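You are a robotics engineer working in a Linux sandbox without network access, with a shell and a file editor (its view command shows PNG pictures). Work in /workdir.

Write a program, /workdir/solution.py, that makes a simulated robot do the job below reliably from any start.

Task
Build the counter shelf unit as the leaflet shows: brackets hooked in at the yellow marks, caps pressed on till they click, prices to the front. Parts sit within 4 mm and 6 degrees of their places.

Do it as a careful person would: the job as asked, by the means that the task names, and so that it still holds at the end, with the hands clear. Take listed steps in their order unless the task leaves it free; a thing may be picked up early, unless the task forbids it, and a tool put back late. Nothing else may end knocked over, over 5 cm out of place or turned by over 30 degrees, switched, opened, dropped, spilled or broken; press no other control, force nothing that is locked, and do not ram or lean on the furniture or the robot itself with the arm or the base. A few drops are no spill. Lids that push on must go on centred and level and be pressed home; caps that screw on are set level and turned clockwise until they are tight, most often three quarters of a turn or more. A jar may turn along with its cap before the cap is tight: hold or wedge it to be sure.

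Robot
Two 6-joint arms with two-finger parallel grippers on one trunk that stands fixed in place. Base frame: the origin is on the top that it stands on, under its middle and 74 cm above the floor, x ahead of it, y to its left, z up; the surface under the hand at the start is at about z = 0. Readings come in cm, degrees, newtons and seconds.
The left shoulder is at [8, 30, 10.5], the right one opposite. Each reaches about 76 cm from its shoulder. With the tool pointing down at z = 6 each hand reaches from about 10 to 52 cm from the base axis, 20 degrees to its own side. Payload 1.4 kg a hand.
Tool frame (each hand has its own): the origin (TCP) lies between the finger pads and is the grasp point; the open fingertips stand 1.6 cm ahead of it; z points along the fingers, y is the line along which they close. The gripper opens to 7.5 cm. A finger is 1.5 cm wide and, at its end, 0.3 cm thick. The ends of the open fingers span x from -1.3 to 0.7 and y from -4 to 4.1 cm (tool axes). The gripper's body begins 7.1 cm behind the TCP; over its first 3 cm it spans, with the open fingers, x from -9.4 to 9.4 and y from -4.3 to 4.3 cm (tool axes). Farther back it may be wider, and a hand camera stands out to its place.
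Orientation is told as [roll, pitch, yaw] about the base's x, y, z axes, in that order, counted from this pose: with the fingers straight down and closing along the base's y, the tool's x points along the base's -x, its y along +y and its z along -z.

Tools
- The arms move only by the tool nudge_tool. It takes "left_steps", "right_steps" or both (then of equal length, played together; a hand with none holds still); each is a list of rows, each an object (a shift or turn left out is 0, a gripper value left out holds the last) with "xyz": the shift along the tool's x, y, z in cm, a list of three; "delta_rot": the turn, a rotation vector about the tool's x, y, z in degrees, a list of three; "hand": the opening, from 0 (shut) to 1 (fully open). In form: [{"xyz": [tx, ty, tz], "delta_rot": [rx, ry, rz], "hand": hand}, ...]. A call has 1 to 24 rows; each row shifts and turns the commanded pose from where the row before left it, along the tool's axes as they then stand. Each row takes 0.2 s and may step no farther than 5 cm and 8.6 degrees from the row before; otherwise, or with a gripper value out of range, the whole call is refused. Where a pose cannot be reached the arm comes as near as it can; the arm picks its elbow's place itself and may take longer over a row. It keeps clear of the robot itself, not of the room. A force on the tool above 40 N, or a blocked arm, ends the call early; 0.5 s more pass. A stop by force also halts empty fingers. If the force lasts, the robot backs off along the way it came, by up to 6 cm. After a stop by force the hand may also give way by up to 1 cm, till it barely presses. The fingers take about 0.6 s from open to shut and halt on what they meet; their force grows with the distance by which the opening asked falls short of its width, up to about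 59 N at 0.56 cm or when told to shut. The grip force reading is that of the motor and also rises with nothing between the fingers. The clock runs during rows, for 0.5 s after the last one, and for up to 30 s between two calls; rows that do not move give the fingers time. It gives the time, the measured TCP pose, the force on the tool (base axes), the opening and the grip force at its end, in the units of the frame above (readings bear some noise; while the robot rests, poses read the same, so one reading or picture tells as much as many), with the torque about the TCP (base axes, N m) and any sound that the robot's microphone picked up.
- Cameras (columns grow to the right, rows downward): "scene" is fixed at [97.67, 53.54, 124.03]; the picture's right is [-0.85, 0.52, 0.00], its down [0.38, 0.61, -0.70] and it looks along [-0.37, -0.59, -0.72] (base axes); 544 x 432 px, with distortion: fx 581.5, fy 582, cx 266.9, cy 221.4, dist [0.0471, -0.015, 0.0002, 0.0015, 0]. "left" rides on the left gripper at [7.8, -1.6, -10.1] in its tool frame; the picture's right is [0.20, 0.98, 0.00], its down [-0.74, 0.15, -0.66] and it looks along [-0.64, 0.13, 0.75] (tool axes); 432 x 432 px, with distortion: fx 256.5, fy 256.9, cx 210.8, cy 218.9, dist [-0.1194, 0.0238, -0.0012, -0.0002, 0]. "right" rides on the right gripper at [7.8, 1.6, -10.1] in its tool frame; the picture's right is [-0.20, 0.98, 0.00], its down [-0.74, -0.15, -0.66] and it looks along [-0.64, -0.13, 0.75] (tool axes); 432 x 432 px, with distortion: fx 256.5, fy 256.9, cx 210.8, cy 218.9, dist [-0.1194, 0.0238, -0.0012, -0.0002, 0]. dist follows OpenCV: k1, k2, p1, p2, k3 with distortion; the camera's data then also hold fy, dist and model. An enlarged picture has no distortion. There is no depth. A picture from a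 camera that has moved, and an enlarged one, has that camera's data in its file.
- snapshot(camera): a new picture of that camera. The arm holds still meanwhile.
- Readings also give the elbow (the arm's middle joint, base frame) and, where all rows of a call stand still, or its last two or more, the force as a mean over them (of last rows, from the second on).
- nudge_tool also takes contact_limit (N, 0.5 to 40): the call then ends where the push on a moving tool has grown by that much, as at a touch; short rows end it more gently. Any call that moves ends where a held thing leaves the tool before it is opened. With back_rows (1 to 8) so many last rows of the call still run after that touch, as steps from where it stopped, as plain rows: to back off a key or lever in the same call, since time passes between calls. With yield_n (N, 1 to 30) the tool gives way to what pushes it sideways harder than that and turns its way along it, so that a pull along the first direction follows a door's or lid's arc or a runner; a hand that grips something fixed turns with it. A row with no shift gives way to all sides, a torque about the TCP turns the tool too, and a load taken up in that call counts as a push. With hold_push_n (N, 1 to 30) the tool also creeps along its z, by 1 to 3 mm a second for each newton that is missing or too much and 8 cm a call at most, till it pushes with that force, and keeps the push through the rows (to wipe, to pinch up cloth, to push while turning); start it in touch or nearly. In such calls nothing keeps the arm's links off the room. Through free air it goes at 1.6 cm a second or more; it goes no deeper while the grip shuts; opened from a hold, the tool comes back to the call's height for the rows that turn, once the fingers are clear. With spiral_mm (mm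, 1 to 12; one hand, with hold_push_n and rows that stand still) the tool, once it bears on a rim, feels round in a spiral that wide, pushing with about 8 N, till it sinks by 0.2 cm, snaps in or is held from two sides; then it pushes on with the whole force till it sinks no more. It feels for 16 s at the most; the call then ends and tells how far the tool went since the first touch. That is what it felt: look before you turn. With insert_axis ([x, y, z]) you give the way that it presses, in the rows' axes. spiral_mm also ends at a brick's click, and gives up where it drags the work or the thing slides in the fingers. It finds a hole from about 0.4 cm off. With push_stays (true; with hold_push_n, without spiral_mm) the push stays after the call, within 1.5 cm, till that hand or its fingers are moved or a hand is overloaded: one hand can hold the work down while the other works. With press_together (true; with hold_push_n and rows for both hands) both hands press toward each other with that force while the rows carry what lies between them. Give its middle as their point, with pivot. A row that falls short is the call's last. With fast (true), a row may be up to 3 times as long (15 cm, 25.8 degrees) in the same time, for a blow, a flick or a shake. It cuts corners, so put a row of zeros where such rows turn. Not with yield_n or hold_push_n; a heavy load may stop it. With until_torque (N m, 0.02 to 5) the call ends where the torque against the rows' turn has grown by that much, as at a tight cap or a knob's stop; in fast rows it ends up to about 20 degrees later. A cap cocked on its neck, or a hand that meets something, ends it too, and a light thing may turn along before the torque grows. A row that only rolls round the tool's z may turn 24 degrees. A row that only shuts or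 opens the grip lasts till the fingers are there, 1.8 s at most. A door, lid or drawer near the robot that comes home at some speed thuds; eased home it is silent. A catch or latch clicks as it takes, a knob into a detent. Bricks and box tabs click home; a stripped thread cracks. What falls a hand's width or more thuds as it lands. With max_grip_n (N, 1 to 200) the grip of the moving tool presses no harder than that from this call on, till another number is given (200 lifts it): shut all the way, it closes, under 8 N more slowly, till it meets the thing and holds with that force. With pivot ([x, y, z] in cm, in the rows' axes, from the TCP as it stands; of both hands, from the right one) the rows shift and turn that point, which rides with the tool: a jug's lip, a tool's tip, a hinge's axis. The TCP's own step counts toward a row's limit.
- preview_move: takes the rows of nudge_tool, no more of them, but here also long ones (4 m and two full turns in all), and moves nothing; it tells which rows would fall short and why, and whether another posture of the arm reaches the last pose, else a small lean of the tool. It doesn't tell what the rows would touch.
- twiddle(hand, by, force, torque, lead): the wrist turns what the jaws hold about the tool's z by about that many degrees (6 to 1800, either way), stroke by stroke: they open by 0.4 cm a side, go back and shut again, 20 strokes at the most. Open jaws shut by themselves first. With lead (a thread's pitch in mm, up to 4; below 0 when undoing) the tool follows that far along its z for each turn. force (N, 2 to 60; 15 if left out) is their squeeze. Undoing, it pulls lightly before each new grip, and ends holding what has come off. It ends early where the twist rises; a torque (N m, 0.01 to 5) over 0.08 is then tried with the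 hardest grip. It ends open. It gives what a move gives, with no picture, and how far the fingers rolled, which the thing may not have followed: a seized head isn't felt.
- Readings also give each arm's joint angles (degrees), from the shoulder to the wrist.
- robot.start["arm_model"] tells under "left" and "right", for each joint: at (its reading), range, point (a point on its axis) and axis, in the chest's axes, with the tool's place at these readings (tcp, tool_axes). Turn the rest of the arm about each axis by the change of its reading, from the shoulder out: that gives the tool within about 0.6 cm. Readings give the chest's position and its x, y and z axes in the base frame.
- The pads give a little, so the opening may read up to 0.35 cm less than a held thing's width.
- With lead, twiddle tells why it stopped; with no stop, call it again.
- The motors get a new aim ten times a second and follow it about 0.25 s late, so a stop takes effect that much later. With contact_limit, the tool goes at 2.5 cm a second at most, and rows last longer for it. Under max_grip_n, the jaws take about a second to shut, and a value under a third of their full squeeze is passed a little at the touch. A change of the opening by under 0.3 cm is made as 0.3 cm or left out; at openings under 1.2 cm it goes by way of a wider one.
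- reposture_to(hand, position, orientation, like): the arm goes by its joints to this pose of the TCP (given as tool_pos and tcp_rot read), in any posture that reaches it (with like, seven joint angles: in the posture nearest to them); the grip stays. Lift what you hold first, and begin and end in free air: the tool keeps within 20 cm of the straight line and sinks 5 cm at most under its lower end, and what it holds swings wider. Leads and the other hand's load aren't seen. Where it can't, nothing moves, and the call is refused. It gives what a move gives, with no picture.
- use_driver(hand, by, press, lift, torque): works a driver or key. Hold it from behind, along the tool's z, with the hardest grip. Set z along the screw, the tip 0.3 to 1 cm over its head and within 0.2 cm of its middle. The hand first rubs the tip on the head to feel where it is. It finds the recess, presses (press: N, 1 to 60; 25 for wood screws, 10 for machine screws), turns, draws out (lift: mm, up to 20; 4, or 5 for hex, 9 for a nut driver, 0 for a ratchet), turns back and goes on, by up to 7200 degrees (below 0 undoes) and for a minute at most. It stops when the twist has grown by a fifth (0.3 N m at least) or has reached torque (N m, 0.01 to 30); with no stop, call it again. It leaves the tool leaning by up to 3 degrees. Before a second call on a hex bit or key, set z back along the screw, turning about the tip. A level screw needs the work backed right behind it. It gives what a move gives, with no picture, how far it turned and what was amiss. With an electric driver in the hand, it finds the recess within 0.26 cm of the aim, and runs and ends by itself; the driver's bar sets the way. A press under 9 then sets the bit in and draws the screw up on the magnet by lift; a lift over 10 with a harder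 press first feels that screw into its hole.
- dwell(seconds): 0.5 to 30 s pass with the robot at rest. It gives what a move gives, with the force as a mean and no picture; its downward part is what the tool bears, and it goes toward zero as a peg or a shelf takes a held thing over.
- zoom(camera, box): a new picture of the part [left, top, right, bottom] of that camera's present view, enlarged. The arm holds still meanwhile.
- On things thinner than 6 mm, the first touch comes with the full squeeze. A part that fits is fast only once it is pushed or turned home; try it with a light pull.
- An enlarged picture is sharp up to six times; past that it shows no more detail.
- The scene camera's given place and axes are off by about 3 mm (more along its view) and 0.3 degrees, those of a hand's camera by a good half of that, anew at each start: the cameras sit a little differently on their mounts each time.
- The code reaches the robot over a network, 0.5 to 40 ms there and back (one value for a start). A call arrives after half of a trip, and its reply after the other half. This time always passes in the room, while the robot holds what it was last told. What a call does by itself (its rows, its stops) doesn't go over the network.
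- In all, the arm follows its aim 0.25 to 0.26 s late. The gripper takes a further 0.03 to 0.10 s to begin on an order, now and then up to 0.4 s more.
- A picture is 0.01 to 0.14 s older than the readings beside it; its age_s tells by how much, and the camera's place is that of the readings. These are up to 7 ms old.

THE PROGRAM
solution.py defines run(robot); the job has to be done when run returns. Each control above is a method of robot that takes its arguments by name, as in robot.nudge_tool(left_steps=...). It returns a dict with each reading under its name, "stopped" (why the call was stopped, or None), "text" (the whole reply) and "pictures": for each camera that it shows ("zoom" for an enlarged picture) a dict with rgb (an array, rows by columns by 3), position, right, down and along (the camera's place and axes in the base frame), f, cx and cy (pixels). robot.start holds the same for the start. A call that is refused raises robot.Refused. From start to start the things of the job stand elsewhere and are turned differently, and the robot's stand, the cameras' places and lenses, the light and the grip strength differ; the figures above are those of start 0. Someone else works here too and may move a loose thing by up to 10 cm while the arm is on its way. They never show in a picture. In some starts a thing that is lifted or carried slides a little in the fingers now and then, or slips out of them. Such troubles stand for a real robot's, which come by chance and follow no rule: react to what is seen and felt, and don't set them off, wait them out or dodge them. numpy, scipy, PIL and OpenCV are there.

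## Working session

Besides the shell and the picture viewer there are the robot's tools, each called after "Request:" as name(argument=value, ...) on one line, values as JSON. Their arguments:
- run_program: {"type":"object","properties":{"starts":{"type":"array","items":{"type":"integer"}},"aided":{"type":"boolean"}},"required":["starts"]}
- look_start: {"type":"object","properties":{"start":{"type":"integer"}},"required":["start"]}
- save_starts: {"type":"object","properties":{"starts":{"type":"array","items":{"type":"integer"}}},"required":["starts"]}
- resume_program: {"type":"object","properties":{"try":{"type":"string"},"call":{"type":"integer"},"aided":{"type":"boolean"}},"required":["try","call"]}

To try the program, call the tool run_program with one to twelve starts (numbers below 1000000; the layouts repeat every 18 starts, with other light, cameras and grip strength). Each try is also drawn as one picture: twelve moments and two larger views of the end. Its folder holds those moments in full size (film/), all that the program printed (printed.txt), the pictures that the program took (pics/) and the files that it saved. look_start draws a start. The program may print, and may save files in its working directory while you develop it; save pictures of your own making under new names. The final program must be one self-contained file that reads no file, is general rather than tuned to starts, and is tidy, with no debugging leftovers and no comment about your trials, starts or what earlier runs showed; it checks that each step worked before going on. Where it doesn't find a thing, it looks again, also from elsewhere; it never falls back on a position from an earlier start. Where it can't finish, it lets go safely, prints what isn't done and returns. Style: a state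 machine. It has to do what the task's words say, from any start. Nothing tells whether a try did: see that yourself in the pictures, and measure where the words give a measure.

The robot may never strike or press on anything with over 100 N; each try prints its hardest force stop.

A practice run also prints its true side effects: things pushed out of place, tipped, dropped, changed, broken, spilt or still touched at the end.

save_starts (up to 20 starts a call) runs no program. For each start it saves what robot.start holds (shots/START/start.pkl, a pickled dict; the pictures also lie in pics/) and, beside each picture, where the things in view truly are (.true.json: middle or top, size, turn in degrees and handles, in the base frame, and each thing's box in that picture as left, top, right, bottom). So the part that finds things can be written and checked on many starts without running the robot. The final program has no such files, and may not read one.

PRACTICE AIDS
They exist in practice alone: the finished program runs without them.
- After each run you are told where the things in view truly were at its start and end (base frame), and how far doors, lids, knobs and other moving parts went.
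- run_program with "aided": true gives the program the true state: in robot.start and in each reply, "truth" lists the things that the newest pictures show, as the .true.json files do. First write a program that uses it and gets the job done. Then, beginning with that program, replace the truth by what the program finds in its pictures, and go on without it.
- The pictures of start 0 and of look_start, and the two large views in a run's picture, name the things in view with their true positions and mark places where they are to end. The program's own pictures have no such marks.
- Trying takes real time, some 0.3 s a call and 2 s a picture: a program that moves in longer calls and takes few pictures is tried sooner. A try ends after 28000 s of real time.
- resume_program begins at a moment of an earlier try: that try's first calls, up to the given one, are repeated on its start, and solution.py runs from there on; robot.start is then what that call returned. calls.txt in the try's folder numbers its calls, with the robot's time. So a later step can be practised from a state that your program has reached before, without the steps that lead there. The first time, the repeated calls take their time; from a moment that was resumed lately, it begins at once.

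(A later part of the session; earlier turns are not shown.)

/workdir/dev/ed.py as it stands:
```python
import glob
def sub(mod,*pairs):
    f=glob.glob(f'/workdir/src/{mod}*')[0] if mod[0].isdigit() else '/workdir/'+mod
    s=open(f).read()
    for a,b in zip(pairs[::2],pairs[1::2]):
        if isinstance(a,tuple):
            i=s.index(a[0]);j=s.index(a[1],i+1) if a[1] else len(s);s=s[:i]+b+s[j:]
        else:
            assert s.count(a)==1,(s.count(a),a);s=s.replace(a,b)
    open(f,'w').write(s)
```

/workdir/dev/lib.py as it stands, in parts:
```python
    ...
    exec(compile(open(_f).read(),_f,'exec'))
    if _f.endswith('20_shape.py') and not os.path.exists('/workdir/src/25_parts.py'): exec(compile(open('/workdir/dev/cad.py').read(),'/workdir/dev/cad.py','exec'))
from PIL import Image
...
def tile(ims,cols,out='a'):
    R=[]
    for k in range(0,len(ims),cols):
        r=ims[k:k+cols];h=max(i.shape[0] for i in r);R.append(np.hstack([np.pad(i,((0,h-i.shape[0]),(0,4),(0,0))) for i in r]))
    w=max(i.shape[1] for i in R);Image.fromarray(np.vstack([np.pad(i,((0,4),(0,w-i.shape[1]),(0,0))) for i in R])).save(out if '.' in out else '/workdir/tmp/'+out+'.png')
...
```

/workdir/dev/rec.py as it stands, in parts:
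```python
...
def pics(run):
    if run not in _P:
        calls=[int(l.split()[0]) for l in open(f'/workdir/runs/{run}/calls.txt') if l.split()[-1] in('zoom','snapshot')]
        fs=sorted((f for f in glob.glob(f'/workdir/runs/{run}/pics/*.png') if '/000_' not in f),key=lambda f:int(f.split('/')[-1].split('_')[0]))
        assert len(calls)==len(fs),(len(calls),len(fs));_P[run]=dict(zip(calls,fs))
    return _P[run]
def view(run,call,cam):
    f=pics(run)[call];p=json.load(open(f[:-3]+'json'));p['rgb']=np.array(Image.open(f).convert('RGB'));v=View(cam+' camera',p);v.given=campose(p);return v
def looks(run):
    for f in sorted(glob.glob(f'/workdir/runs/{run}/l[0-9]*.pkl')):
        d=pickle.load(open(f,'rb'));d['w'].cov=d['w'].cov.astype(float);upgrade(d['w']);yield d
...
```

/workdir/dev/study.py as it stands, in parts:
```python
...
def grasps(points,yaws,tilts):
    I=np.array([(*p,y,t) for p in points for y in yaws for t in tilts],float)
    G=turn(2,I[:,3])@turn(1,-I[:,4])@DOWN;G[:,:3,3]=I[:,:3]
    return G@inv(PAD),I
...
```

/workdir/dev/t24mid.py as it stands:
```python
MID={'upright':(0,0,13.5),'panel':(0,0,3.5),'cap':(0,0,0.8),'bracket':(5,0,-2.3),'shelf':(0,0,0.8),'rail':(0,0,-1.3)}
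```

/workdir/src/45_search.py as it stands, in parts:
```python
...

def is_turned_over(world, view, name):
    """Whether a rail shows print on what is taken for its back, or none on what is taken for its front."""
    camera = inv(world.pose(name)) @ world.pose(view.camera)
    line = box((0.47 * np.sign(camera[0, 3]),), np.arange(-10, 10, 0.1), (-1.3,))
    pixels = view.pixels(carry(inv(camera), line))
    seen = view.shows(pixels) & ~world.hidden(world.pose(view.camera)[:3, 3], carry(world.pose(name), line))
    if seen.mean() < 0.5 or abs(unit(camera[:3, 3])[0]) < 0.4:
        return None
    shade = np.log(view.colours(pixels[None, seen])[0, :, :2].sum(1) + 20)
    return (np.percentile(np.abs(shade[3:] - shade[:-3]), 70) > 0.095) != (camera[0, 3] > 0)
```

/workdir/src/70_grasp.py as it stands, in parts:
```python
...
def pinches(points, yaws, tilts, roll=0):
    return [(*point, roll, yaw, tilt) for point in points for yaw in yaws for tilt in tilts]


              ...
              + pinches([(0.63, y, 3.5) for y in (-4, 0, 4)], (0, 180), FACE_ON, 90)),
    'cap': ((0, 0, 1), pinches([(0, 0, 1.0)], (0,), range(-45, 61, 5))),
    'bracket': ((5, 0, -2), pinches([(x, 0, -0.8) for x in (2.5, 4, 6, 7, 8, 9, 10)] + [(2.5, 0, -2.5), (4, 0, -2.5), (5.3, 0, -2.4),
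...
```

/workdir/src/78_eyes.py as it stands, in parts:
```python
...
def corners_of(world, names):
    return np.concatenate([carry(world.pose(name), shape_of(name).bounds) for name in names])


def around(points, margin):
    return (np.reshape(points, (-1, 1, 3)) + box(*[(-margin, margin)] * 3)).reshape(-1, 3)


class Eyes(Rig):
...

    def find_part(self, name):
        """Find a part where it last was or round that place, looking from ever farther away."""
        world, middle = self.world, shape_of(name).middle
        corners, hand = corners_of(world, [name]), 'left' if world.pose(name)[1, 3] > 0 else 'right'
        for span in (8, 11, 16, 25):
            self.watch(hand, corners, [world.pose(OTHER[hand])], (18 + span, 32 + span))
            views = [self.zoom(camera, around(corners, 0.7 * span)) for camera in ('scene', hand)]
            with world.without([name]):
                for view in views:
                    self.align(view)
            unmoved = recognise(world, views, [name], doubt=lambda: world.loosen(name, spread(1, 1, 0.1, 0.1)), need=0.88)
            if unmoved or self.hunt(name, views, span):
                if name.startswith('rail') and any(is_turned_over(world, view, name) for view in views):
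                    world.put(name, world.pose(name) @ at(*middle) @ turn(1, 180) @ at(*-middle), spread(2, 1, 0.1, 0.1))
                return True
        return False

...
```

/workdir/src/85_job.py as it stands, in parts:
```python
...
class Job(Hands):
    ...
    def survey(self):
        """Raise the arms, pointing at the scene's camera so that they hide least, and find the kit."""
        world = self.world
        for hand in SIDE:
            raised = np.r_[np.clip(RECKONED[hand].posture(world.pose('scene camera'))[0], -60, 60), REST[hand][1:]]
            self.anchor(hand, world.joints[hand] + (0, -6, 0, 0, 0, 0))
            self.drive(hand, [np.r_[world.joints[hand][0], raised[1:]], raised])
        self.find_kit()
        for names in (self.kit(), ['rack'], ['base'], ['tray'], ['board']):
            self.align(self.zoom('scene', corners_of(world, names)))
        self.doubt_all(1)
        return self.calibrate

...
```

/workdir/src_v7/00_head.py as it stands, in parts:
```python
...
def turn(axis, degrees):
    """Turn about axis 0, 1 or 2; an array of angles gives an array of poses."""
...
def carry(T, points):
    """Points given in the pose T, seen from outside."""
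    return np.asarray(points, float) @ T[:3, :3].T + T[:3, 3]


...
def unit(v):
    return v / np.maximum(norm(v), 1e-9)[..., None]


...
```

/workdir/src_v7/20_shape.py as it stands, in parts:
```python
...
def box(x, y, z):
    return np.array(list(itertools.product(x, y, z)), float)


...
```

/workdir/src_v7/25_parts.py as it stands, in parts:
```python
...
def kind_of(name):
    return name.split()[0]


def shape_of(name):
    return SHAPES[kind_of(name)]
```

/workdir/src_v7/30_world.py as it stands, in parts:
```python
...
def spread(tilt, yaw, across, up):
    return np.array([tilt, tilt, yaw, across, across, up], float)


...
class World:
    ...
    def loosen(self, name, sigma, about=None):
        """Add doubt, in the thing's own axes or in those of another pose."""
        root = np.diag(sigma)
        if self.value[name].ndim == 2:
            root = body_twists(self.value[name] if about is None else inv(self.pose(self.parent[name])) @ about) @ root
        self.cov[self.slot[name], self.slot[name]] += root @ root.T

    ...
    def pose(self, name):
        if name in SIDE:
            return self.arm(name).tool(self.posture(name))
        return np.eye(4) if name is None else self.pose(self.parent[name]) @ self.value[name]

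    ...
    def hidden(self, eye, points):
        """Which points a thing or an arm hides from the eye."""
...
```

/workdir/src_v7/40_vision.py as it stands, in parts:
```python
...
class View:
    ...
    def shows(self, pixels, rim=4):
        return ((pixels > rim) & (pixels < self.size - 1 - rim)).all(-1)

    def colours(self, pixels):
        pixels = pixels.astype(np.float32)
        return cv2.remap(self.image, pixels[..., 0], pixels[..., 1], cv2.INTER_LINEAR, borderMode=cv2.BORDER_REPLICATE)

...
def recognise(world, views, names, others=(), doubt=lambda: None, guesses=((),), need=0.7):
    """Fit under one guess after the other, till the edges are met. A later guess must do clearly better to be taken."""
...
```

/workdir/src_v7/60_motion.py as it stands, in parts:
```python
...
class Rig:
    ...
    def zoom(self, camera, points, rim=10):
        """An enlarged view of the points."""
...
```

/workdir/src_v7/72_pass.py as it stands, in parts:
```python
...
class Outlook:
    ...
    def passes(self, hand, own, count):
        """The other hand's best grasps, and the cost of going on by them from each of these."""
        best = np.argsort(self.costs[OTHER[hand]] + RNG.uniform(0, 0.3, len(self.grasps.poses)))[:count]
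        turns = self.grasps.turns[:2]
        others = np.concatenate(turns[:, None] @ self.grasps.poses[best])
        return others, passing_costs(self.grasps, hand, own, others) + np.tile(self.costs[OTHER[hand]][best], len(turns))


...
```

Request:
run_program(starts=[1034,1052,1070,1031,1028,1030,1032,1038], aided=true)

```text
start 1034: the program ran to its end; ended at 1888 s after 1279 calls; force stops 0; side effects: none; picture: runs/072_start1034/film.png
truly, at the start (base frame, cm): shelf unit base middle [22.8, -36.5, 2.6], turned 90.0 degrees; slotted upright middle [31.5, -2.4, 13.9], turned 89.0 degrees; slotted upright middle [21.5, -2.1, 13.9], turned 89.0 degrees; back panel middle [29.1, -19.4, 3.9], turned 179.0 degrees; back panel middle [29.1, -16.1, 3.9], turned 179.0 degrees; back panel middle [29.2, -12.8, 3.9], turned 179.0 degrees; shelf bracket middle [40.9, -48.2, 3.5], turned 90.0 degrees; shelf bracket middle [40.9, -44.0, 3.5], turned 90.0 degrees; small shelf middle [31.3, -71.7, 2.3], turned 180.0 degrees; price rail middle [29.3, -9.5, 1.7], turned 179.0 degrees; shelf bracket middle [40.9, -39.8, 3.5], turned 90.0 degrees; shelf bracket middle [40.9, -35.6, 3.5], turned 90.0 degrees; small shelf middle [31.4, -59.3, 2.3], turned 180.0 degrees; price rail middle [29.4, -6.3, 1.7], turned 179.0 degrees; post cap middle [34.4, -31.1, 1.3], turned -73.0 degrees; post cap middle [38.9, -25.5, 1.3], turned 90.0 degrees
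truly, at the end (base frame, cm): shelf unit base middle [13.6, 0.2, 2.6], turned 84.0 degrees; slotted upright middle [8.7, 11.8, 14.1], turned 84.0 degrees; slotted upright middle [6.4, -10.1, 14.1], turned 84.0 degrees; back panel middle [6.9, 1.0, 22.6], turned -96.0 degrees; back panel middle [6.8, 1.0, 15.6], turned -96.0 degrees; back panel middle [6.7, 1.0, 8.6], turned -96.0 degrees; shelf bracket middle [15.1, 11.1, 20.5], turned 84.0 degrees; shelf bracket middle [15.0, 11.2, 8.5], turned 84.0 degrees; small shelf middle [14.3, 0.4, 11.6], turned 84.0 degrees; price rail middle [19.3, -0.1, 12.9], turned 84.0 degrees; shelf bracket middle [12.8, -10.8, 20.5], turned 84.0 degrees; shelf bracket middle [12.7, -10.7, 8.5], turned 84.0 degrees; small shelf middle [14.3, 0.1, 23.6], turned 84.0 degrees; price rail middle [19.3, -0.6, 24.9], turned 84.0 degrees; post cap middle [6.6, -10.1, 27.4], turned 72.0 degrees; post cap middle [8.8, 11.8, 27.4], turned 111.0 degrees

start 1052: the program ran to its end; ended at 2155 s after 1296 calls; force stops 0; side effects: none; picture: runs/072_start1052/film.png
truly, at the start (base frame, cm): shelf unit base middle [22.8, -36.5, 2.6], turned 90.0 degrees; slotted upright middle [31.5, -2.4, 13.9], turned 89.0 degrees; slotted upright middle [21.5, -2.1, 13.9], turned 89.0 degrees; back panel middle [29.1, -19.4, 3.9], turned 179.0 degrees; back panel middle [29.1, -16.1, 3.9], turned 179.0 degrees; back panel middle [29.2, -12.8, 3.9], turned 179.0 degrees; shelf bracket middle [40.9, -48.2, 3.5], turned 90.0 degrees; shelf bracket middle [40.9, -44.0, 3.5], turned 90.0 degrees; small shelf middle [31.3, -71.7, 2.3], turned 180.0 degrees; shelf bracket middle [40.9, -39.8, 3.5], turned 90.0 degrees; shelf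 bracket middle [40.9, -35.6, 3.5], turned 90.0 degrees; small shelf middle [31.4, -59.3, 2.3], turned 180.0 degrees; price rail middle [29.4, -6.3, 1.7], turned 179.0 degrees; post cap middle [34.4, -31.1, 1.3], turned -73.0 degrees; post cap middle [38.9, -25.5, 1.3], turned 90.0 degrees; yellow t-shirt middle [29.2, 35.6, 3.2], its own corners (two of the hem, then the upper outer ends) [[37.1, 36.0, 0.1], [29.9, 35.2, 0.1], [24.3, 45.4, 0.1], [34.7, 27.9, 0.1]], the middle of its top edge [20.8, 37.9, 0.5], 20% lying open
truly, at the end (base frame, cm): shelf unit base middle [13.6, 0.1, 2.6], turned 83.0 degrees; slotted upright middle [6.2, -10.1, 14.1], turned 83.0 degrees; slotted upright middle [9.0, 11.8, 14.1], turned 83.0 degrees; back panel middle [6.9, 1.0, 22.6], turned -97.0 degrees; back panel middle [6.8, 1.0, 15.6], turned -97.0 degrees; back panel middle [6.8, 1.0, 8.6], turned -97.0 degrees; shelf bracket middle [15.3, 11.0, 20.5], turned 83.0 degrees; shelf bracket middle [12.6, -10.9, 20.5], turned 83.0 degrees; small shelf middle [14.2, -0.1, 11.6], turned 83.0 degrees; price rail middle [23.6, -0.4, 0.5], turned 83.0 degrees; shelf bracket middle [15.2, 11.0, 8.5], turned 83.0 degrees; shelf bracket middle [12.5, -10.9, 8.5], turned 83.0 degrees; small shelf middle [14.1, 0.1, 23.6], turned 83.0 degrees; price rail middle [19.2, -0.5, 12.9], turned 83.0 degrees; post cap middle [6.3, -10.1, 27.4], turned 103.0 degrees; post cap middle [9.1, 11.7, 27.4], turned -130.0 degrees

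start 1070: the program ran to its end; ended at 1981 s after 1312 calls; force stops 0; side effects: none; picture: runs/072_start1070/film.png
truly, at the start (base frame, cm): shelf unit base middle [22.8, -36.5, 2.6], turned 90.0 degrees; slotted upright middle [31.5, -2.4, 13.9], turned 89.0 degrees; slotted upright middle [21.5, -2.1, 13.9], turned 89.0 degrees; back panel middle [29.1, -19.4, 3.9], turned 179.0 degrees; back panel middle [29.1, -16.1, 3.9], turned 179.0 degrees; back panel middle [29.2, -12.8, 3.9], turned 179.0 degrees; shelf bracket middle [40.9, -48.2, 3.5], turned 90.0 degrees; shelf bracket middle [40.9, -44.0, 3.5], turned 90.0 degrees; small shelf middle [31.3, -71.7, 2.3], turned 180.0 degrees; price rail middle [29.3, -9.5, 1.7], turned 179.0 degrees; shelf bracket middle [40.9, -39.8, 3.5], turned 90.0 degrees; shelf bracket middle [40.9, -35.6, 3.5], turned 90.0 degrees; small shelf middle [31.4, -59.3, 2.3], turned 180.0 degrees; price rail middle [29.4, -6.3, 1.7], turned 179.0 degrees; post cap middle [34.4, -31.1, 1.3], turned -73.0 degrees; post cap middle [38.9, -25.5, 1.3], turned 90.0 degrees
truly, at the end (base frame, cm): shelf unit base middle [13.6, -0.1, 2.6], turned 82.0 degrees; slotted upright middle [6.0, -10.1, 14.1], turned 82.0 degrees; slotted upright middle [9.2, 11.6, 14.1], turned 82.0 degrees; back panel middle [6.9, 0.8, 22.6], turned -98.0 degrees; back panel middle [6.8, 0.9, 15.6], turned -98.0 degrees; back panel middle [6.8, 0.9, 8.6], turned -98.0 degrees; shelf bracket middle [15.5, 10.7, 20.5], turned 82.0 degrees; shelf bracket middle [12.4, -11.1, 20.5], turned 82.0 degrees; small shelf middle [14.0, -0.1, 11.6], turned 82.0 degrees; price rail middle [18.9, -0.9, 12.9], turned 82.0 degrees;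 shelf bracket middle [15.4, 10.7, 8.5], turned 82.0 degrees; shelf bracket middle [12.3, -11.0, 8.5], turned 82.0 degrees; small shelf middle [14.4, -0.2, 23.6], turned 82.0 degrees; price rail middle [19.4, -0.9, 24.9], turned 82.0 degrees; post cap middle [6.2, -10.1, 27.4], turned 84.0 degrees; post cap middle [9.3, 11.6, 27.4], turned 165.0 degrees

start 1031: the program ran to its end; ended at 1884 s after 1243 calls; force stops 0; side effects: none; picture: runs/072_start1031/film.png
truly, at the start (base frame, cm): shelf unit base middle [22.8, -41.5, 2.6], turned 90.0 degrees; slotted upright middle [32.9, -6.6, 13.9], turned 90.0 degrees; slotted upright middle [22.9, -6.5, 13.9], turned 90.0 degrees; back panel middle [30.8, -23.6, 3.9], turned 180.0 degrees; back panel middle [30.8, -20.3, 3.9], turned 180.0 degrees; back panel middle [30.8, -17.0, 3.9], turned 180.0 degrees; shelf bracket middle [41.2, -52.7, 3.5], turned 87.0 degrees; shelf bracket middle [41.4, -48.6, 3.5], turned 87.0 degrees; small shelf middle [31.5, -76.7, 2.3], turned 180.0 degrees; price rail middle [30.8, -13.7, 1.7], turned 180.0 degrees; shelf bracket middle [41.6, -44.4, 3.5], turned 87.0 degrees; shelf bracket middle [41.9, -40.2, 3.5], turned 87.0 degrees; small shelf middle [31.5, -64.3, 2.3], turned -180.0 degrees; price rail middle [30.8, -10.5, 1.7], turned 180.0 degrees; post cap middle [44.8, -35.7, 1.3], turned -141.0 degrees; post cap middle [40.4, -30.0, 1.3], turned 87.0 degrees
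truly, at the end (base frame, cm): shelf unit base middle [14.6, -0.2, 2.6], turned 88.0 degrees; slotted upright middle [8.2, -11.0, 14.1], turned 88.0 degrees; slotted upright middle [8.8, 11.0, 14.1], turned 88.0 degrees; back panel middle [7.8, 0.0, 22.6], turned -91.0 degrees; back panel middle [7.7, 0.0, 15.6], turned -92.0 degrees; back panel middle [7.7, 0.0, 8.6], turned -91.0 degrees; shelf bracket middle [15.2, 10.7, 20.5], turned 88.0 degrees; shelf bracket middle [14.7, -11.2, 20.5], turned 88.0 degrees; small shelf middle [15.2, -0.3, 11.6], turned 88.0 degrees; price rail middle [20.2, -0.6, 24.9], turned 88.0 degrees; shelf bracket middle [15.1, 10.8, 8.5], turned 89.0 degrees; shelf bracket middle [14.5, -11.2, 8.5], turned 88.0 degrees; small shelf middle [15.2, -0.4, 23.6], turned 89.0 degrees; price rail middle [20.3, -0.3, 12.9], turned 89.0 degrees; post cap middle [9.0, 11.0, 27.4], turned 52.0 degrees; post cap middle [8.4, -11.0, 27.4], turned 107.0 degrees

start 1028: the program ran to its end; ended at 1881 s after 1245 calls; force stops 0; side effects: none; picture: runs/072_start1028/film.png
truly, at the start (base frame, cm): shelf unit base middle [27.8, -26.5, 2.6], turned 90.0 degrees; slotted upright middle [38.5, 8.2, 13.9], turned 90.0 degrees; slotted upright middle [28.5, 8.2, 13.9], turned 90.0 degrees; back panel middle [36.5, -8.9, 3.9], turned 180.0 degrees; back panel middle [36.5, -5.6, 3.9], turned 180.0 degrees; back panel middle [36.5, -2.3, 3.9], turned 180.0 degrees; shelf bracket middle [45.9, -38.2, 3.5], turned 90.0 degrees; shelf bracket middle [45.9, -34.0, 3.5], turned 90.0 degrees; small shelf middle [35.7, -61.7, 2.3], turned -180.0 degrees; price rail middle [36.5, 1.0, 1.7], turned -180.0 degrees; shelf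 bracket middle [45.9, -29.8, 3.5], turned 90.0 degrees; shelf bracket middle [45.9, -25.6, 3.5], turned 90.0 degrees; small shelf middle [35.7, -49.3, 2.3], turned -180.0 degrees; price rail middle [36.5, 4.2, 1.7], turned -180.0 degrees; post cap middle [47.9, -20.0, 1.3], turned 90.0 degrees; post cap middle [43.9, -15.5, 1.3], turned 90.0 degrees
truly, at the end (base frame, cm): shelf unit base middle [18.0, -0.4, 2.6], turned 88.0 degrees; slotted upright middle [11.5, -11.2, 14.1], turned 88.0 degrees; slotted upright middle [12.4, 10.8, 14.1], turned 88.0 degrees; back panel middle [11.2, -0.2, 22.6], turned -92.0 degrees; back panel middle [11.1, -0.1, 15.6], turned -92.0 degrees; back panel middle [11.1, -0.1, 8.6], turned -92.0 degrees; shelf bracket middle [18.8, 10.6, 20.5], turned 88.0 degrees; shelf bracket middle [17.9, -11.4, 20.5], turned 88.0 degrees; small shelf middle [18.6, -0.4, 23.6], turned 88.0 degrees; price rail middle [23.6, -0.4, 24.9], turned 89.0 degrees; shelf bracket middle [18.6, 10.6, 8.5], turned 88.0 degrees; shelf bracket middle [17.8, -11.4, 8.5], turned 88.0 degrees; small shelf middle [18.5, -0.5, 11.6], turned 88.0 degrees; price rail middle [23.5, -0.7, 12.9], turned 88.0 degrees; post cap middle [12.5, 10.8, 27.4], turned -163.0 degrees; post cap middle [11.6, -11.2, 27.4], turned -107.0 degrees

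start 1030: the program ran to its end; ended at 1645 s after 1128 calls; force stops 0; side effects: none; picture: runs/072_start1030/film.png
truly, at the start (base frame, cm): shelf unit base middle [27.8, -31.5, 2.6], turned 90.0 degrees; slotted upright middle [38.5, 3.2, 13.9], turned 90.0 degrees; slotted upright middle [28.5, 3.2, 13.9], turned 90.0 degrees; back panel middle [36.5, -13.9, 3.9], turned 180.0 degrees; back panel middle [36.5, -10.6, 3.9], turned 180.0 degrees; back panel middle [36.5, -7.3, 3.9], turned 180.0 degrees; shelf bracket middle [45.0, -43.1, 3.5], turned 88.0 degrees; shelf bracket middle [45.2, -38.9, 3.5], turned 88.0 degrees; small shelf middle [36.5, -66.7, 2.3], turned 180.0 degrees; price rail middle [36.5, -4.0, 1.7], turned -180.0 degrees; shelf bracket middle [45.3, -34.7, 3.5], turned 88.0 degrees; shelf bracket middle [45.5, -30.5, 3.5], turned 88.0 degrees; small shelf middle [36.5, -54.3, 2.3], turned -180.0 degrees; price rail middle [36.5, -0.8, 1.7], turned -180.0 degrees; post cap middle [44.4, -24.9, 1.3], turned -18.0 degrees; post cap middle [43.9, -20.3, 1.3], turned 88.0 degrees
truly, at the end (base frame, cm): shelf unit base middle [18.3, -0.7, 2.6], turned 88.0 degrees; slotted upright middle [11.8, -11.4, 14.1], turned 88.0 degrees; slotted upright middle [12.6, 10.5, 14.1], turned 88.0 degrees; back panel middle [11.5, -0.5, 22.6], turned -92.0 degrees; back panel middle [11.4, -0.5, 15.6], turned -92.0 degrees; back panel middle [11.3, -0.5, 8.6], turned -92.0 degrees; shelf bracket middle [18.1, -11.7, 8.5], turned 88.0 degrees; shelf bracket middle [18.2, -11.7, 20.5], turned 88.0 degrees; small shelf middle [18.9, -0.8, 23.6], turned 88.0 degrees; price rail middle [23.9, -1.0, 12.9], turned 88.0 degrees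; shelf bracket middle [19.0, 10.2, 20.5], turned 88.0 degrees; shelf bracket middle [18.9, 10.2, 8.5], turned 88.0 degrees; small shelf middle [18.9, -0.8, 11.6], turned 88.0 degrees; price rail middle [23.9, -0.9, 24.9], turned 88.0 degrees; post cap middle [12.7, 10.5, 27.4], turned 164.0 degrees; post cap middle [11.9, -11.5, 27.4], turned 117.0 degrees

start 1032: the program ran to its end; ended at 2079 s after 1323 calls; force stops 0; side effects: none; picture: runs/072_start1032/film.png
truly, at the start (base frame, cm): shelf unit base middle [23.8, -36.1, 2.6], turned 91.0 degrees; slotted upright middle [33.5, -1.8, 13.9], turned 90.0 degrees; slotted upright middle [23.5, -1.8, 13.9], turned 90.0 degrees; back panel middle [31.5, -18.9, 3.9], turned 180.0 degrees; back panel middle [31.5, -15.6, 3.9], turned 180.0 degrees; back panel middle [31.5, -12.3, 3.9], turned 180.0 degrees; shelf bracket middle [40.9, -48.2, 3.5], turned 90.0 degrees; shelf bracket middle [40.9, -44.0, 3.5], turned 90.0 degrees; small shelf middle [31.6, -73.0, 2.3], turned 173.0 degrees; shelf bracket middle [40.9, -39.8, 3.5], turned 90.0 degrees; shelf bracket middle [40.9, -35.6, 3.5], turned 90.0 degrees; small shelf middle [31.5, -59.3, 2.3], turned -180.0 degrees; price rail middle [31.5, -5.8, 1.7], turned -180.0 degrees; post cap middle [37.5, -31.6, 1.3], turned -19.0 degrees; post cap middle [38.9, -25.5, 1.3], turned 90.0 degrees; yellow t-shirt middle [29.2, 35.6, 3.2], its own corners (two of the hem, then the upper outer ends) [[37.1, 36.0, 0.1], [29.9, 35.2, 0.1], [24.3, 45.4, 0.1], [34.7, 27.9, 0.1]], the middle of its top edge [20.8, 37.9, 0.5], 20% lying open
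truly, at the end (base frame, cm): shelf unit base middle [14.5, -0.4, 2.6], turned 89.0 degrees; slotted upright middle [8.2, -11.3, 14.1], turned 89.0 degrees; slotted upright middle [8.6, 10.7, 14.1], turned 89.0 degrees; back panel middle [7.7, -0.2, 22.6], turned -91.0 degrees; back panel middle [7.6, -0.2, 15.6], turned -91.0 degrees; back panel middle [7.6, -0.2, 8.6], turned -91.0 degrees; shelf bracket middle [15.0, 10.6, 20.5], turned 89.0 degrees; shelf bracket middle [14.9, 10.6, 8.5], turned 89.0 degrees; small shelf middle [15.2, -0.6, 23.6], turned 89.0 degrees; price rail middle [20.2, -0.5, 24.9], turned 89.0 degrees; shelf bracket middle [14.7, -11.4, 20.5], turned 89.0 degrees; shelf bracket middle [14.5, -11.4, 8.5], turned 89.0 degrees; small shelf middle [15.1, -0.4, 11.6], turned 89.0 degrees; price rail middle [20.1, -0.6, 12.9], turned 89.0 degrees; post cap middle [8.4, -11.3, 27.4], turned -106.0 degrees; bracket holder middle [40.9, -36.5, 2.5], turned 90.0 degrees

start 1038: the program ran to its end; ended at 1586 s after 918 calls; force stops 0; side effects: none; picture: runs/072_start1038/film.png
truly, at the start (base frame, cm): shelf unit base middle [22.8, -36.5, 2.6], turned 90.0 degrees; slotted upright middle [33.5, -1.8, 13.9], turned 90.0 degrees; slotted upright middle [23.5, -1.8, 13.9], turned 90.0 degrees; back panel middle [31.5, -18.9, 3.9], turned 180.0 degrees; back panel middle [31.5, -15.6, 3.9], turned 180.0 degrees; back panel middle [31.5, -12.3, 3.9], turned 180.0 degrees; shelf bracket middle [40.9, -48.2, 3.5], turned 90.0 degrees; shelf bracket middle [40.9, -44.0, 3.5], turned 90.0 degrees; small shelf middle [31.5, -71.7, 2.3], turned 180.0 degrees; price rail middle [31.5, -9.0, 1.7], turned -180.0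 degrees; shelf bracket middle [40.9, -39.8, 3.5], turned 90.0 degrees; shelf bracket middle [40.9, -35.6, 3.5], turned 90.0 degrees; small shelf middle [31.5, -59.3, 2.3], turned -180.0 degrees; price rail middle [31.5, -5.8, 1.7], turned -180.0 degrees; post cap middle [42.9, -30.0, 1.3], turned 90.0 degrees; post cap middle [38.9, -25.5, 1.3], turned 90.0 degrees
truly, at the end (base frame, cm): shelf unit base middle [14.0, -0.3, 2.6], turned 90.0 degrees; slotted upright middle [7.8, -11.3, 14.1], turned 90.0 degrees; slotted upright middle [7.8, 10.8, 14.1], turned 90.0 degrees; back panel middle [7.1, -0.1, 22.6], turned -90.0 degrees; back panel middle [7.1, -0.2, 15.6], turned -90.0 degrees; back panel middle [7.1, -0.2, 8.6], turned -90.0 degrees; shelf bracket middle [40.9, -48.2, 3.5], turned 90.0 degrees; shelf bracket middle [40.9, -44.0, 3.5], turned 90.0 degrees; small shelf middle [31.5, -71.7, 2.3], turned 180.0 degrees; price rail middle [47.5, -8.0, 1.7], turned -175.0 degrees; shelf bracket middle [40.9, -39.8, 3.5], turned 90.0 degrees; shelf bracket middle [40.9, -35.6, 3.5], turned 90.0 degrees; small shelf middle [31.5, -59.3, 2.3], turned -180.0 degrees; price rail middle [47.2, -4.9, 1.7], turned -175.0 degrees; post cap middle [14.2, -4.5, 3.4], turned 42.0 degrees; post cap middle [38.9, -25.5, 1.3], turned 90.0 degrees
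```

```bash
cd /workdir && ./build; cat tr; for s in 1034 1052 1070 1031 1028 1030 1032 1038; do echo "--- $s"; grep -v "^==\|^  \|^Truth" runs/072_start$s/log.txt | cut -c1-170 | uniq -c | head -42; done
```

```text
2169 solution.py
#!/bin/bash
# usage: tr run  prints troubles
for d in /workdir/runs/${1}*; do echo "## $(basename $d)"; awk '/^==/{s=$2" "$4" "$5} /^[a-zA-Z]/||/^  !/||/search/{ if(!/search/||s!~/^0 /) if (!/heard: snap/) print s": "$0}' $d/log.txt | tr -d "[]'" | cut -c1-${3:-170} | head -n ${2:-25}; done
--- 1034
      1 will drop []
      1 END [] []
--- 1052
      1 move_base: the right arm stopped: out of reach
      1 will drop ['rail 1', 'rail 2']
      1 offer: emulated slip at [23. -2. 18.]
      1 Find 919 rail 1 True 30 99 99 99 69 80 99 63 99 78 67 [28.2 -0.8  0.5] tilt 90
      1 pick: the left arm cannot reach
      1 hand_over: emulated slip at [31.  1. 13.]
      1 Find 1224 rail 2 True 15 84 61 99 59 62 72 57 61 81 69 [23.6 -0.3  0.4] tilt 90
      1 pick: no hand can take the rail 2
      1 Find 1232 rail 2 True 97 [23.6 -0.4  0.4] tilt 91
      1 pick: no hand can take the rail 2
      1 Find 1240 rail 2 True 91 [23.6 -0.3  0.4] tilt 91
      1 pick: no hand can take the rail 2
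      1 Find 1248 rail 2 True 97 [23.6 -0.3  0.4] tilt 91
      1 pick: no hand can take the rail 2
      1 Find 1256 rail 2 True 98 [23.6 -0.3  0.4] tilt 91
      1 pick: no hand can take the rail 2
      1 Find 1264 rail 2 True 94 [23.6 -0.4  0.4] tilt 91
      1 pick: no hand can take the rail 2
      1 Find 1272 rail 2 True 98 [23.6 -0.4  0.4] tilt 91
      1 pick: no hand can take the rail 2
      1 Find 1280 rail 2 True 99 [23.6 -0.3  0.4] tilt 91
      1 pick: no hand can take the rail 2
      1 Find 1288 rail 2 True 98 [23.6 -0.3  0.4] tilt 91
      1 END ['rail 2'] []
--- 1070
      1 back_up: the right arm stopped: out of reach
      1 will drop ['rail 2']
      1 pick: the right arm stopped: stopped in row 7 (right hand): the held thing left the tool; the commanded pose is now the measured one
      1 Find 676 bracket 1 True 96 [ 41.1 -35.5   3.5] tilt 2
      1 offer: emulated slip at [40. -5. 15.]
      1 Find 1185 rail 2 True 33 96 82 97 91 70 70 72 81 73 63 [ 34.2 -15.    2.7] tilt 104
      1 pick: the right hand did not get the rail 2
      1 Find 1207 rail 2 True 49 99 89 89 85 75 81 89 70 97 68 [ 35.9 -12.4   2.3] tilt 95
      1 END [] []
--- 1031
      1 move_base: the left arm stopped: out of reach
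      1 will drop ['rail 1']
      1 offer: emulated slip at [ 45. -12.   8.]
      1 Find 868 rail 1 True 67 98 98 83 73 77 61 69 75 75 79 [ 44.9 -14.4   2.5] tilt 91
      1 END [] []
--- 1028
      1 move_base: the right arm stopped: out of reach
      1 move_base: the left arm stopped: out of reach
      1 will drop ['rail 1', 'rail 2']
      1 pick: the cap 2 is not where it was thought to be
      1 Find 560 cap 2 True 99 [ 42.9 -16.5   1.3] tilt 1
      1 enter: the bracket 1 does not go in
      1 offer: emulated slip at [32.  2. 20.]
      1 Find 868 rail 1 True 76 96 79 86 96 85 91 71 83 71 85 [33.4  3.4  2.8] tilt 91
      1 hand_over: emulated slip at [32.  7. 23.]
      1 Find 1146 rail 2 True 42 99 99 68 66 69 63 74 86 90 89 [28.   8.4  3.9] tilt 89
      1 END [] []
--- 1030
      1 move_base: the right arm stopped: stopped in row 8 (right hand): the arm was blocked; the commanded pose is now the measured one
      1 will drop []
      1 END [] []
--- 1032
      1 move_base: the left arm stopped: out of reach
      1 will drop ['rail 1']
      1 pick: the shelf 1 is not where it was thought to be
      1 Find 774 shelf 1 True 69 92 90 87 79 88 92 57 73 88 75 [ 31.5 -72.9   2.1] tilt 1
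      1 offer: emulated slip at [42. -7.  9.]
      1 Find 877 rail 1 True 58 93 93 81 87 88 79 94 94 77 74 [41.2 -9.1  3. ] tilt 113
      1 pick: something holds the left arm back
      1 pick: the rail 2 is not where it was thought to be
      1 Find 1152 rail 2 True 54 90 92 79 82 93 73 97 85 84 69 [41.3 -9.4  2.8] tilt 73
      1 pick: the right hand did not get the rail 2
      1 Find 1176 rail 2 True 87 87 81 80 92 86 92 80 67 81 75 [41.4 -9.2  2.8] tilt 73
      1 pick: the left hand did not get the rail 2
      1 Find 1203 rail 2 True 80 95 96 88 88 78 85 81 81 87 77 [41.9 -8.9  2.5] tilt 91
      1 pick: the rail 2 does not come free
      1 END [] []
--- 1038
      1 clear_way: the rack is not where it was thought to be
      1 will drop ['rail 1']
      1 offer: the right arm stopped: stopped in row 18 (right hand): the held thing left the tool; the commanded pose is now the measured one
      1 Find 638 cap 1 True 68 98 98 98 96 62 90 98 81 49 96 [13.9 -4.6  3.3] tilt 1
      8 enter: the cap 1 does not go in
      1 END ['cap 1', 'cap 2', 'bracket 1', 'bracket 2', 'shelf 1', 'rail 1', 'bracket 3', 'bracket 4', 'shelf 2', 'rail 2'] []
```

```bash
cd /workdir && sed -n '/^== 6[0-9][0-9] /,/^== 7[0-9][0-9] /p' runs/072_start1038/log.txt | cut -c1-150 | head -60; cat > dev/t65.py <<'E'
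from rec import *
run='072_start1038';P=pics(run);C=[c for c in P if 636<=c<=680][:8];print(C)
tile([cv2.resize(np.array(Image.open(P[c]).convert('RGB')),None,fx=.8,fy=.8) for c in C],4,'/workdir/tmp/a.png')
E
python dev/t65.py
```

```text
== 601 inspect ['panel 3'] t918 cpu153
== 604 pick ['cap 1'] t918 cpu156
  reach right cap 1 [  0.   0.   1.   0.   0. -45.] [ 10.   5. 136.   1.  30.  32.]
  grip 620 right 2.86 53.9
== 621 bring ['cap 1'] t947 cpu158
== 623 offer ['cap 1'] t947 cpu159
  ! 625 stopped in row 18 (right hand): the held thing left the tool; the commanded pose is now the measured one ['heard: thud']
offer: the right arm stopped: stopped in row 18 (right hand): the held thing left the tool; the commanded pose is now the measured one
== 626 recover ['cap 1'] t953 cpu159
  search 630 scene cap 1 90 NONE
Truth 630 cap 1 in None off by [-5.  -5.6 23.5] at [14.2, -4.4, 3.4] tilt 180
Find 638 cap 1 True 68 98 98 98 96 62 90 98 81 49 96 [13.9 -4.6  3.3] tilt 1
== 638 pick ['cap 1'] t958 cpu337
  reach right cap 1 [  0.   0.   1.   0.   0. -40.] [  47.    9.  122.   66.  -52. -111.]
  grip 651 right 2.88 54.1
== 652 bring ['cap 1'] t1093 cpu338
== 654 offer ['cap 1'] t1093 cpu338
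== 667 enter ['cap 1'] t1110 cpu340
    adv 668 F0.0 part -0.02 -0.02 1.15 | 0.1 -0.2 0.0
    adv 669 F0.0 part 0.07 0.14 1.05 | 1.3 -0.5 0.0
    w0.20 670 F0.4 part 0.05 -0.13 1.04 | 0.2 -0.1 -0.1
    w0.35 671 F0.6 part 0.05 0.02 1.03 | 0.4 -0.2 0.0
    w0.50 672 F0.7 part -0.03 -0.04 1.02 | 0.4 -0.2 0.2
    w0.30 673 F1.5 part 0.03 0.05 1.00 | 0.4 -0.3 0.1
    w0.30 674 F3.0 part 0.15 0.08 0.98 | 0.4 -0.3 0.2
enter: the cap 1 does not go in
== 677 recover ['cap 1'] t1137 cpu341
== 679 bring ['cap 1'] t1141 cpu341
== 681 offer ['cap 1'] t1141 cpu342
== 695 enter ['cap 1'] t1162 cpu345
    adv 696 F0.0 part -0.00 0.02 1.05 | 0.1 -0.2 0.1
    adv 697 F0.0 part -0.06 0.25 1.00 | 1.7 -0.5 0.1
    w0.20 698 F0.4 part -0.02 0.07 1.02 | 0.4 -0.2 0.1
    w0.35 699 F0.6 part 0.07 0.11 0.99 | 0.2 -0.2 -0.0
    w0.50 700 F0.7 part 0.15 0.07 0.99 | 0.4 -0.3 -0.4
    w0.30 701 F1.5 part 0.04 0.12 0.97 | 0.3 -0.3 -0.0
    w0.30 702 F3.0 part -0.01 -0.02 0.94 | 0.1 -0.2 -0.0
enter: the cap 1 does not go in
== 705 recover ['cap 1'] t1190 cpu346
[636, 637, 638, 639, 644, 645, 649, 653]
```

View /workdir/tmp/a.png

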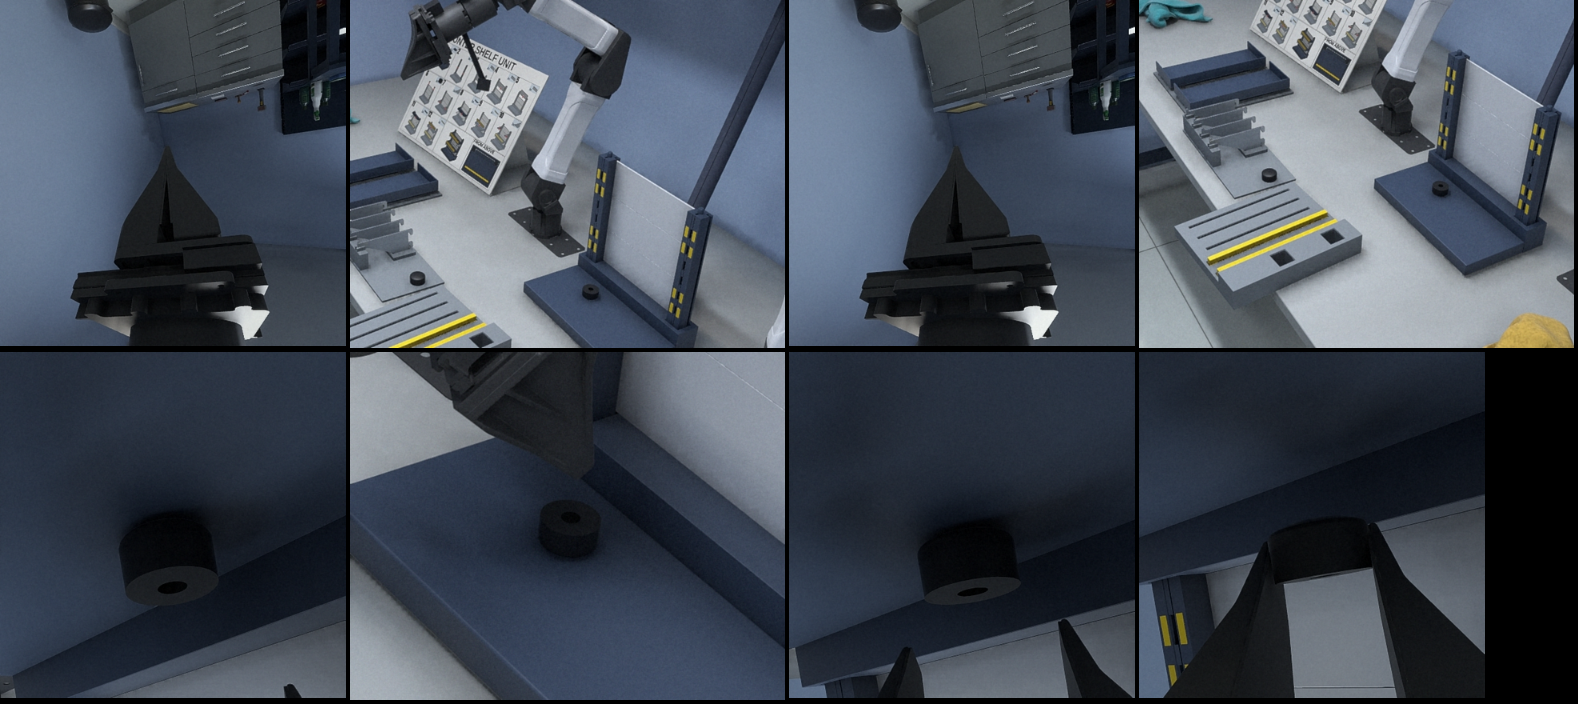

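```bash
cd /workdir && cat > /tmp/e.py <<'E'
import sys;sys.path.insert(0,'/workdir/dev')
from ed import sub
sub('45',('def is_turned_over',None),'''def shows_print(shades):
    return np.percentile(np.abs(shades[3:] - shades[:-3]), 70) > 0.095


def shows_hole(shades):
    return np.median(shades) - shades[9:-9].mean() > 0.25


# The outward normal of a part's marked face, the half length of a line across it, and the test for the mark along that line.
MARKS = {'rail': (np.eye(3)[0], 10, shows_print), 'cap': (-UP, 1.2, shows_hole)}


def is_turned_over(world, view, name):
    """Whether a part shows its mark on what is taken for its plain face, or none on what is taken for its marked one."""
    shape, (normal, span, shows_mark) = shape_of(name), MARKS[kind_of(name)]
    camera = inv(world.pose(name)) @ world.pose(view.camera)
    facing = unit(camera[:3, 3]) @ normal
    line = shape.middle + np.sign(facing) * normal * (shape.high - shape.middle + 0.01) + box((0,), np.arange(-span, span, 0.1), (0,))
    pixels = view.pixels(carry(inv(camera), line))
    seen = view.shows(pixels) & ~world.hidden(world.pose(view.camera)[:3, 3], carry(world.pose(name), line))
    if seen.sum() < min(len(line), 100) or abs(facing) < 0.4:
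        return None
    return shows_mark(np.log(view.colours(pixels[None, seen])[0, :, :2].sum(1) + 20)) != (facing > 0)
''')
sub('78','''                if name.startswith('rail') and any(is_turned_over(world, view, name) for view in views):
                    world.put(name, world.pose(name) @ at(*middle) @ turn(1, 180) @ at(*-middle), spread(2, 1, 0.1, 0.1))
''','''                if kind_of(name) in MARKS:
                    self.check_face(name, ('scene', hand))
''','''        world, middle = self.world, shape_of(name).middle
        corners, hand''','''        world = self.world
        corners, hand''','''    def find_part(''','''    def check_face(self, name, cameras):
        """Tell which way round a part lies whose outline is the same both ways."""
        world, middle = self.world, shape_of(name).middle
        views = [self.zoom(camera, around(corners_of(world, [name]), 1.5)) for camera in cameras]
        recognise(world, views, [name])
        if any(is_turned_over(world, view, name) for view in views):
            world.put(name, world.pose(name) @ at(*middle) @ turn(1, 180) @ at(*-middle), spread(2, 1, 0.1, 0.1))

    def find_part(''')
sub('70',"pinches([(0, 0, 1.0)], (0,), range(-45, 61, 5))),","pinches([(0, 0, 1.0)], (0,), range(-45, 61, 5)) + pinches([(0, 0, 0.5)], (0,), range(135, 241, 15))),")
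sub('72',"turns = self.grasps.turns[:2]","turns = self.grasps.turns[::max(len(self.grasps.turns) // 4, 1)]")
E
python /tmp/e.py; cat > dev/t66.py <<'E'
from rec import *
import lib
V={}
def spy(kind,f):
    n,s,g=MARKS[kind]
    def h(sh): V['v']=f(sh);return g(sh)
    MARKS[kind]=(n,s,h)
spy('rail',lambda s:np.percentile(np.abs(s[3:]-s[:-3]),70));spy('cap',lambda s:np.median(s)-s[9:-9].mean())
for d in sorted(glob.glob('/workdir/runs/072*')):
    run=d.split('/')[-1];R={}
    for l in looks(run):
        n=l['name'];w=l['w']
        if kind_of(n) in MARKS and l['state'] in('reach','inspect'):
            vs=[view(run,l['n']+1+k,c) for k,c in enumerate(l['cameras'])]
            if not recognise(w,vs,[n],doubt=lambda:w.loosen(n,spread(1,1,.15,.1))): continue
            for v in vs:
                r=is_turned_over(w,v,n)
                if r is not None: R.setdefault((kind_of(n),bool(unit((inv(w.pose(n))@w.pose(v.camera))[:3,3])@MARKS[kind_of(n)][0]>0)),[]).append(round(float(V['v']),2))
    print(run[-4:],{k:sorted(v) for k,v in R.items()},flush=True)
E
python dev/t66.py; for r in 067 069; do for d in runs/${r}_*; do echo "$(basename $d) $(grep -c 'emulated slip\|left the tool' $d/log.txt) $(grep -v '^==\|^  \|^Truth\|^Find' $d/log.txt | tail -2 | cut -c1-60 | tr '\n' '|') $(grep '^Find' $d/log.txt | tail -1 | sed 's/True.*\[/T [/;s/False.*\[/F [/')"; done; done
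```

```text
1028 {('cap', False): [-0.01, -0.0, -0.0, 0.0, 0.01, 0.02, 0.03, 0.12], ('rail', True): [0.38, 0.39, 0.42, 0.45, 0.48, 0.49, 0.55, 0.55], ('rail', False): [0.0, 0.03]}
1030 {('cap', False): [-0.01, -0.01, -0.0, 0.01, 0.03, 0.04, 0.14], ('rail', True): [0.21, 0.23], ('rail', False): [0.04]}
1031 {('cap', False): [-0.19, -0.06, -0.02, -0.01, 0.01, 0.01, 0.01, 0.01, 0.05, 0.09], ('rail', True): [0.27, 0.27, 0.45, 0.45, 0.47], ('rail', False): [0.02]}
1032 {('cap', False): [-0.01, -0.01, -0.01, 0.0, 0.01, 0.03, 0.03, 0.03, 0.04], ('rail', False): [0.02, 0.03], ('rail', True): [0.23, 0.26, 0.26, 0.26, 0.36, 0.39, 0.41]}
1034 {('cap', False): [-0.08, 0.0, 0.0, 0.01, 0.03, 0.05], ('rail', True): [0.21, 0.23], ('rail', False): [0.02]}
1038 {('cap', False): [-0.02, -0.0, 0.47, 1.06]}
1052 {('cap', False): [-0.04, -0.03, -0.02, -0.01, -0.0, -0.0, 0.04], ('rail', True): [0.49], ('rail', False): [0.03, 0.03, 0.04]}
1070 {('cap', False): [-0.04, -0.01, 0.0], ('rail', True): [0.3, 0.32], ('rail', False): [0.01, 0.01, 0.01, 0.03, 0.03, 0.05]}
067_start161 0 move_base: the left arm stopped: out of reach|END [] ['the upright 1 is no longer seen on its seat']| 
067_start162 2 pick: the bracket 4 is not where it was thought to be|END ['bracket 4', 'shelf 2', 'rail 2'] []| Find 1205 bracket 4 T [ 47.  -14.4   2.7] tilt 28
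067_start163 2 hand_over: the right arm stopped: stopped in row 21 (right h|END [] []| Find 887 bracket 3 T [ 53.9 -24.    1. ] tilt 73
067_start164 2 pick: the left fingers do not get to the rail 2|END [] ['the panel 2 is no longer seen on its seat']| Find 1049 rail 2 T [47.1  4.9  1.7] tilt 2
067_start165 0 seat: the left arm stopped: out of reach|END [] []| 
067_start166 0 END [] []| 
067_start167 0 pick: the left fingers do not get to the rail 2|END [] []| Find 1153 rail 2 T [47.1 -9.5  1.7] tilt 2
067_start168 0 END [] ['the bracket 3 is no longer seen on its seat']| 
067_start171 0 pick: the left fingers do not get to the rail 2|END [] []| Find 1053 rail 2 T [46.9 10.1  1.7] tilt 2
067_start172 4 pick: no hand can take the bracket 4|END ['bracket 4', 'shelf 2', 'rail 2'] []| Find 1111 bracket 4 T [ 46.3 -45.4   1.2] tilt 112
067_start174 0 offer: the shelf 1 has shifted in the hand|END [] ['the shelf 1 is no longer seen on its seat']| Find 472 cap 1 T [ 37.9 -28.3   1.3] tilt 1
067_start176 0 offer: something holds the left arm back|END [] []| 
069_start180 0 hand_over: the left fingers do not get to the shelf 1|END ['shelf 1', 'rail 1', 'bracket 3', 'bracket 4', 'shelf 2| 
069_start181 2 pick: no hand can take the rail 2|END ['rail 2'] []| Find 1312 rail 2 T [ 52.5 -10.4   3.3] tilt 177
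069_start183 2 offer: emulated slip at [ 50. -48.  13.]|END ['shelf 1', 'rail 1', 'bracket 3', 'bracket 4', 'shelf 2| Find 830 shelf 1 F [ 50.8 -47.9   0.1] tilt 8
069_start185 2 pick: the left hand did not get the bracket 4|END ['bracket 4', 'shelf 2', 'rail 2'] []| Find 1155 bracket 4 F [ 45.  -22.1   2.7] tilt 42
069_start187 1 pick: no hand can take the panel 3|END ['panel 3', 'cap 1', 'cap 2', 'bracket 1', 'bracket 2', | Find 609 panel 3 T [4.8 4.  3.5] tilt 176
069_start190 3 pick: the right hand did not get the panel 3|END ['panel 3', 'cap 1', 'cap 2', 'bracket 1', 'bracket 2', | Find 618 panel 3 T [49.2 -9.9  2. ] tilt 90
069_start192 0 will drop []|END [] []| 
069_start195 5 offer: emulated slip at [42.  0. 14.]|END [] []| Find 1268 rail 2 T [42.1  0.   3.3] tilt 1
```

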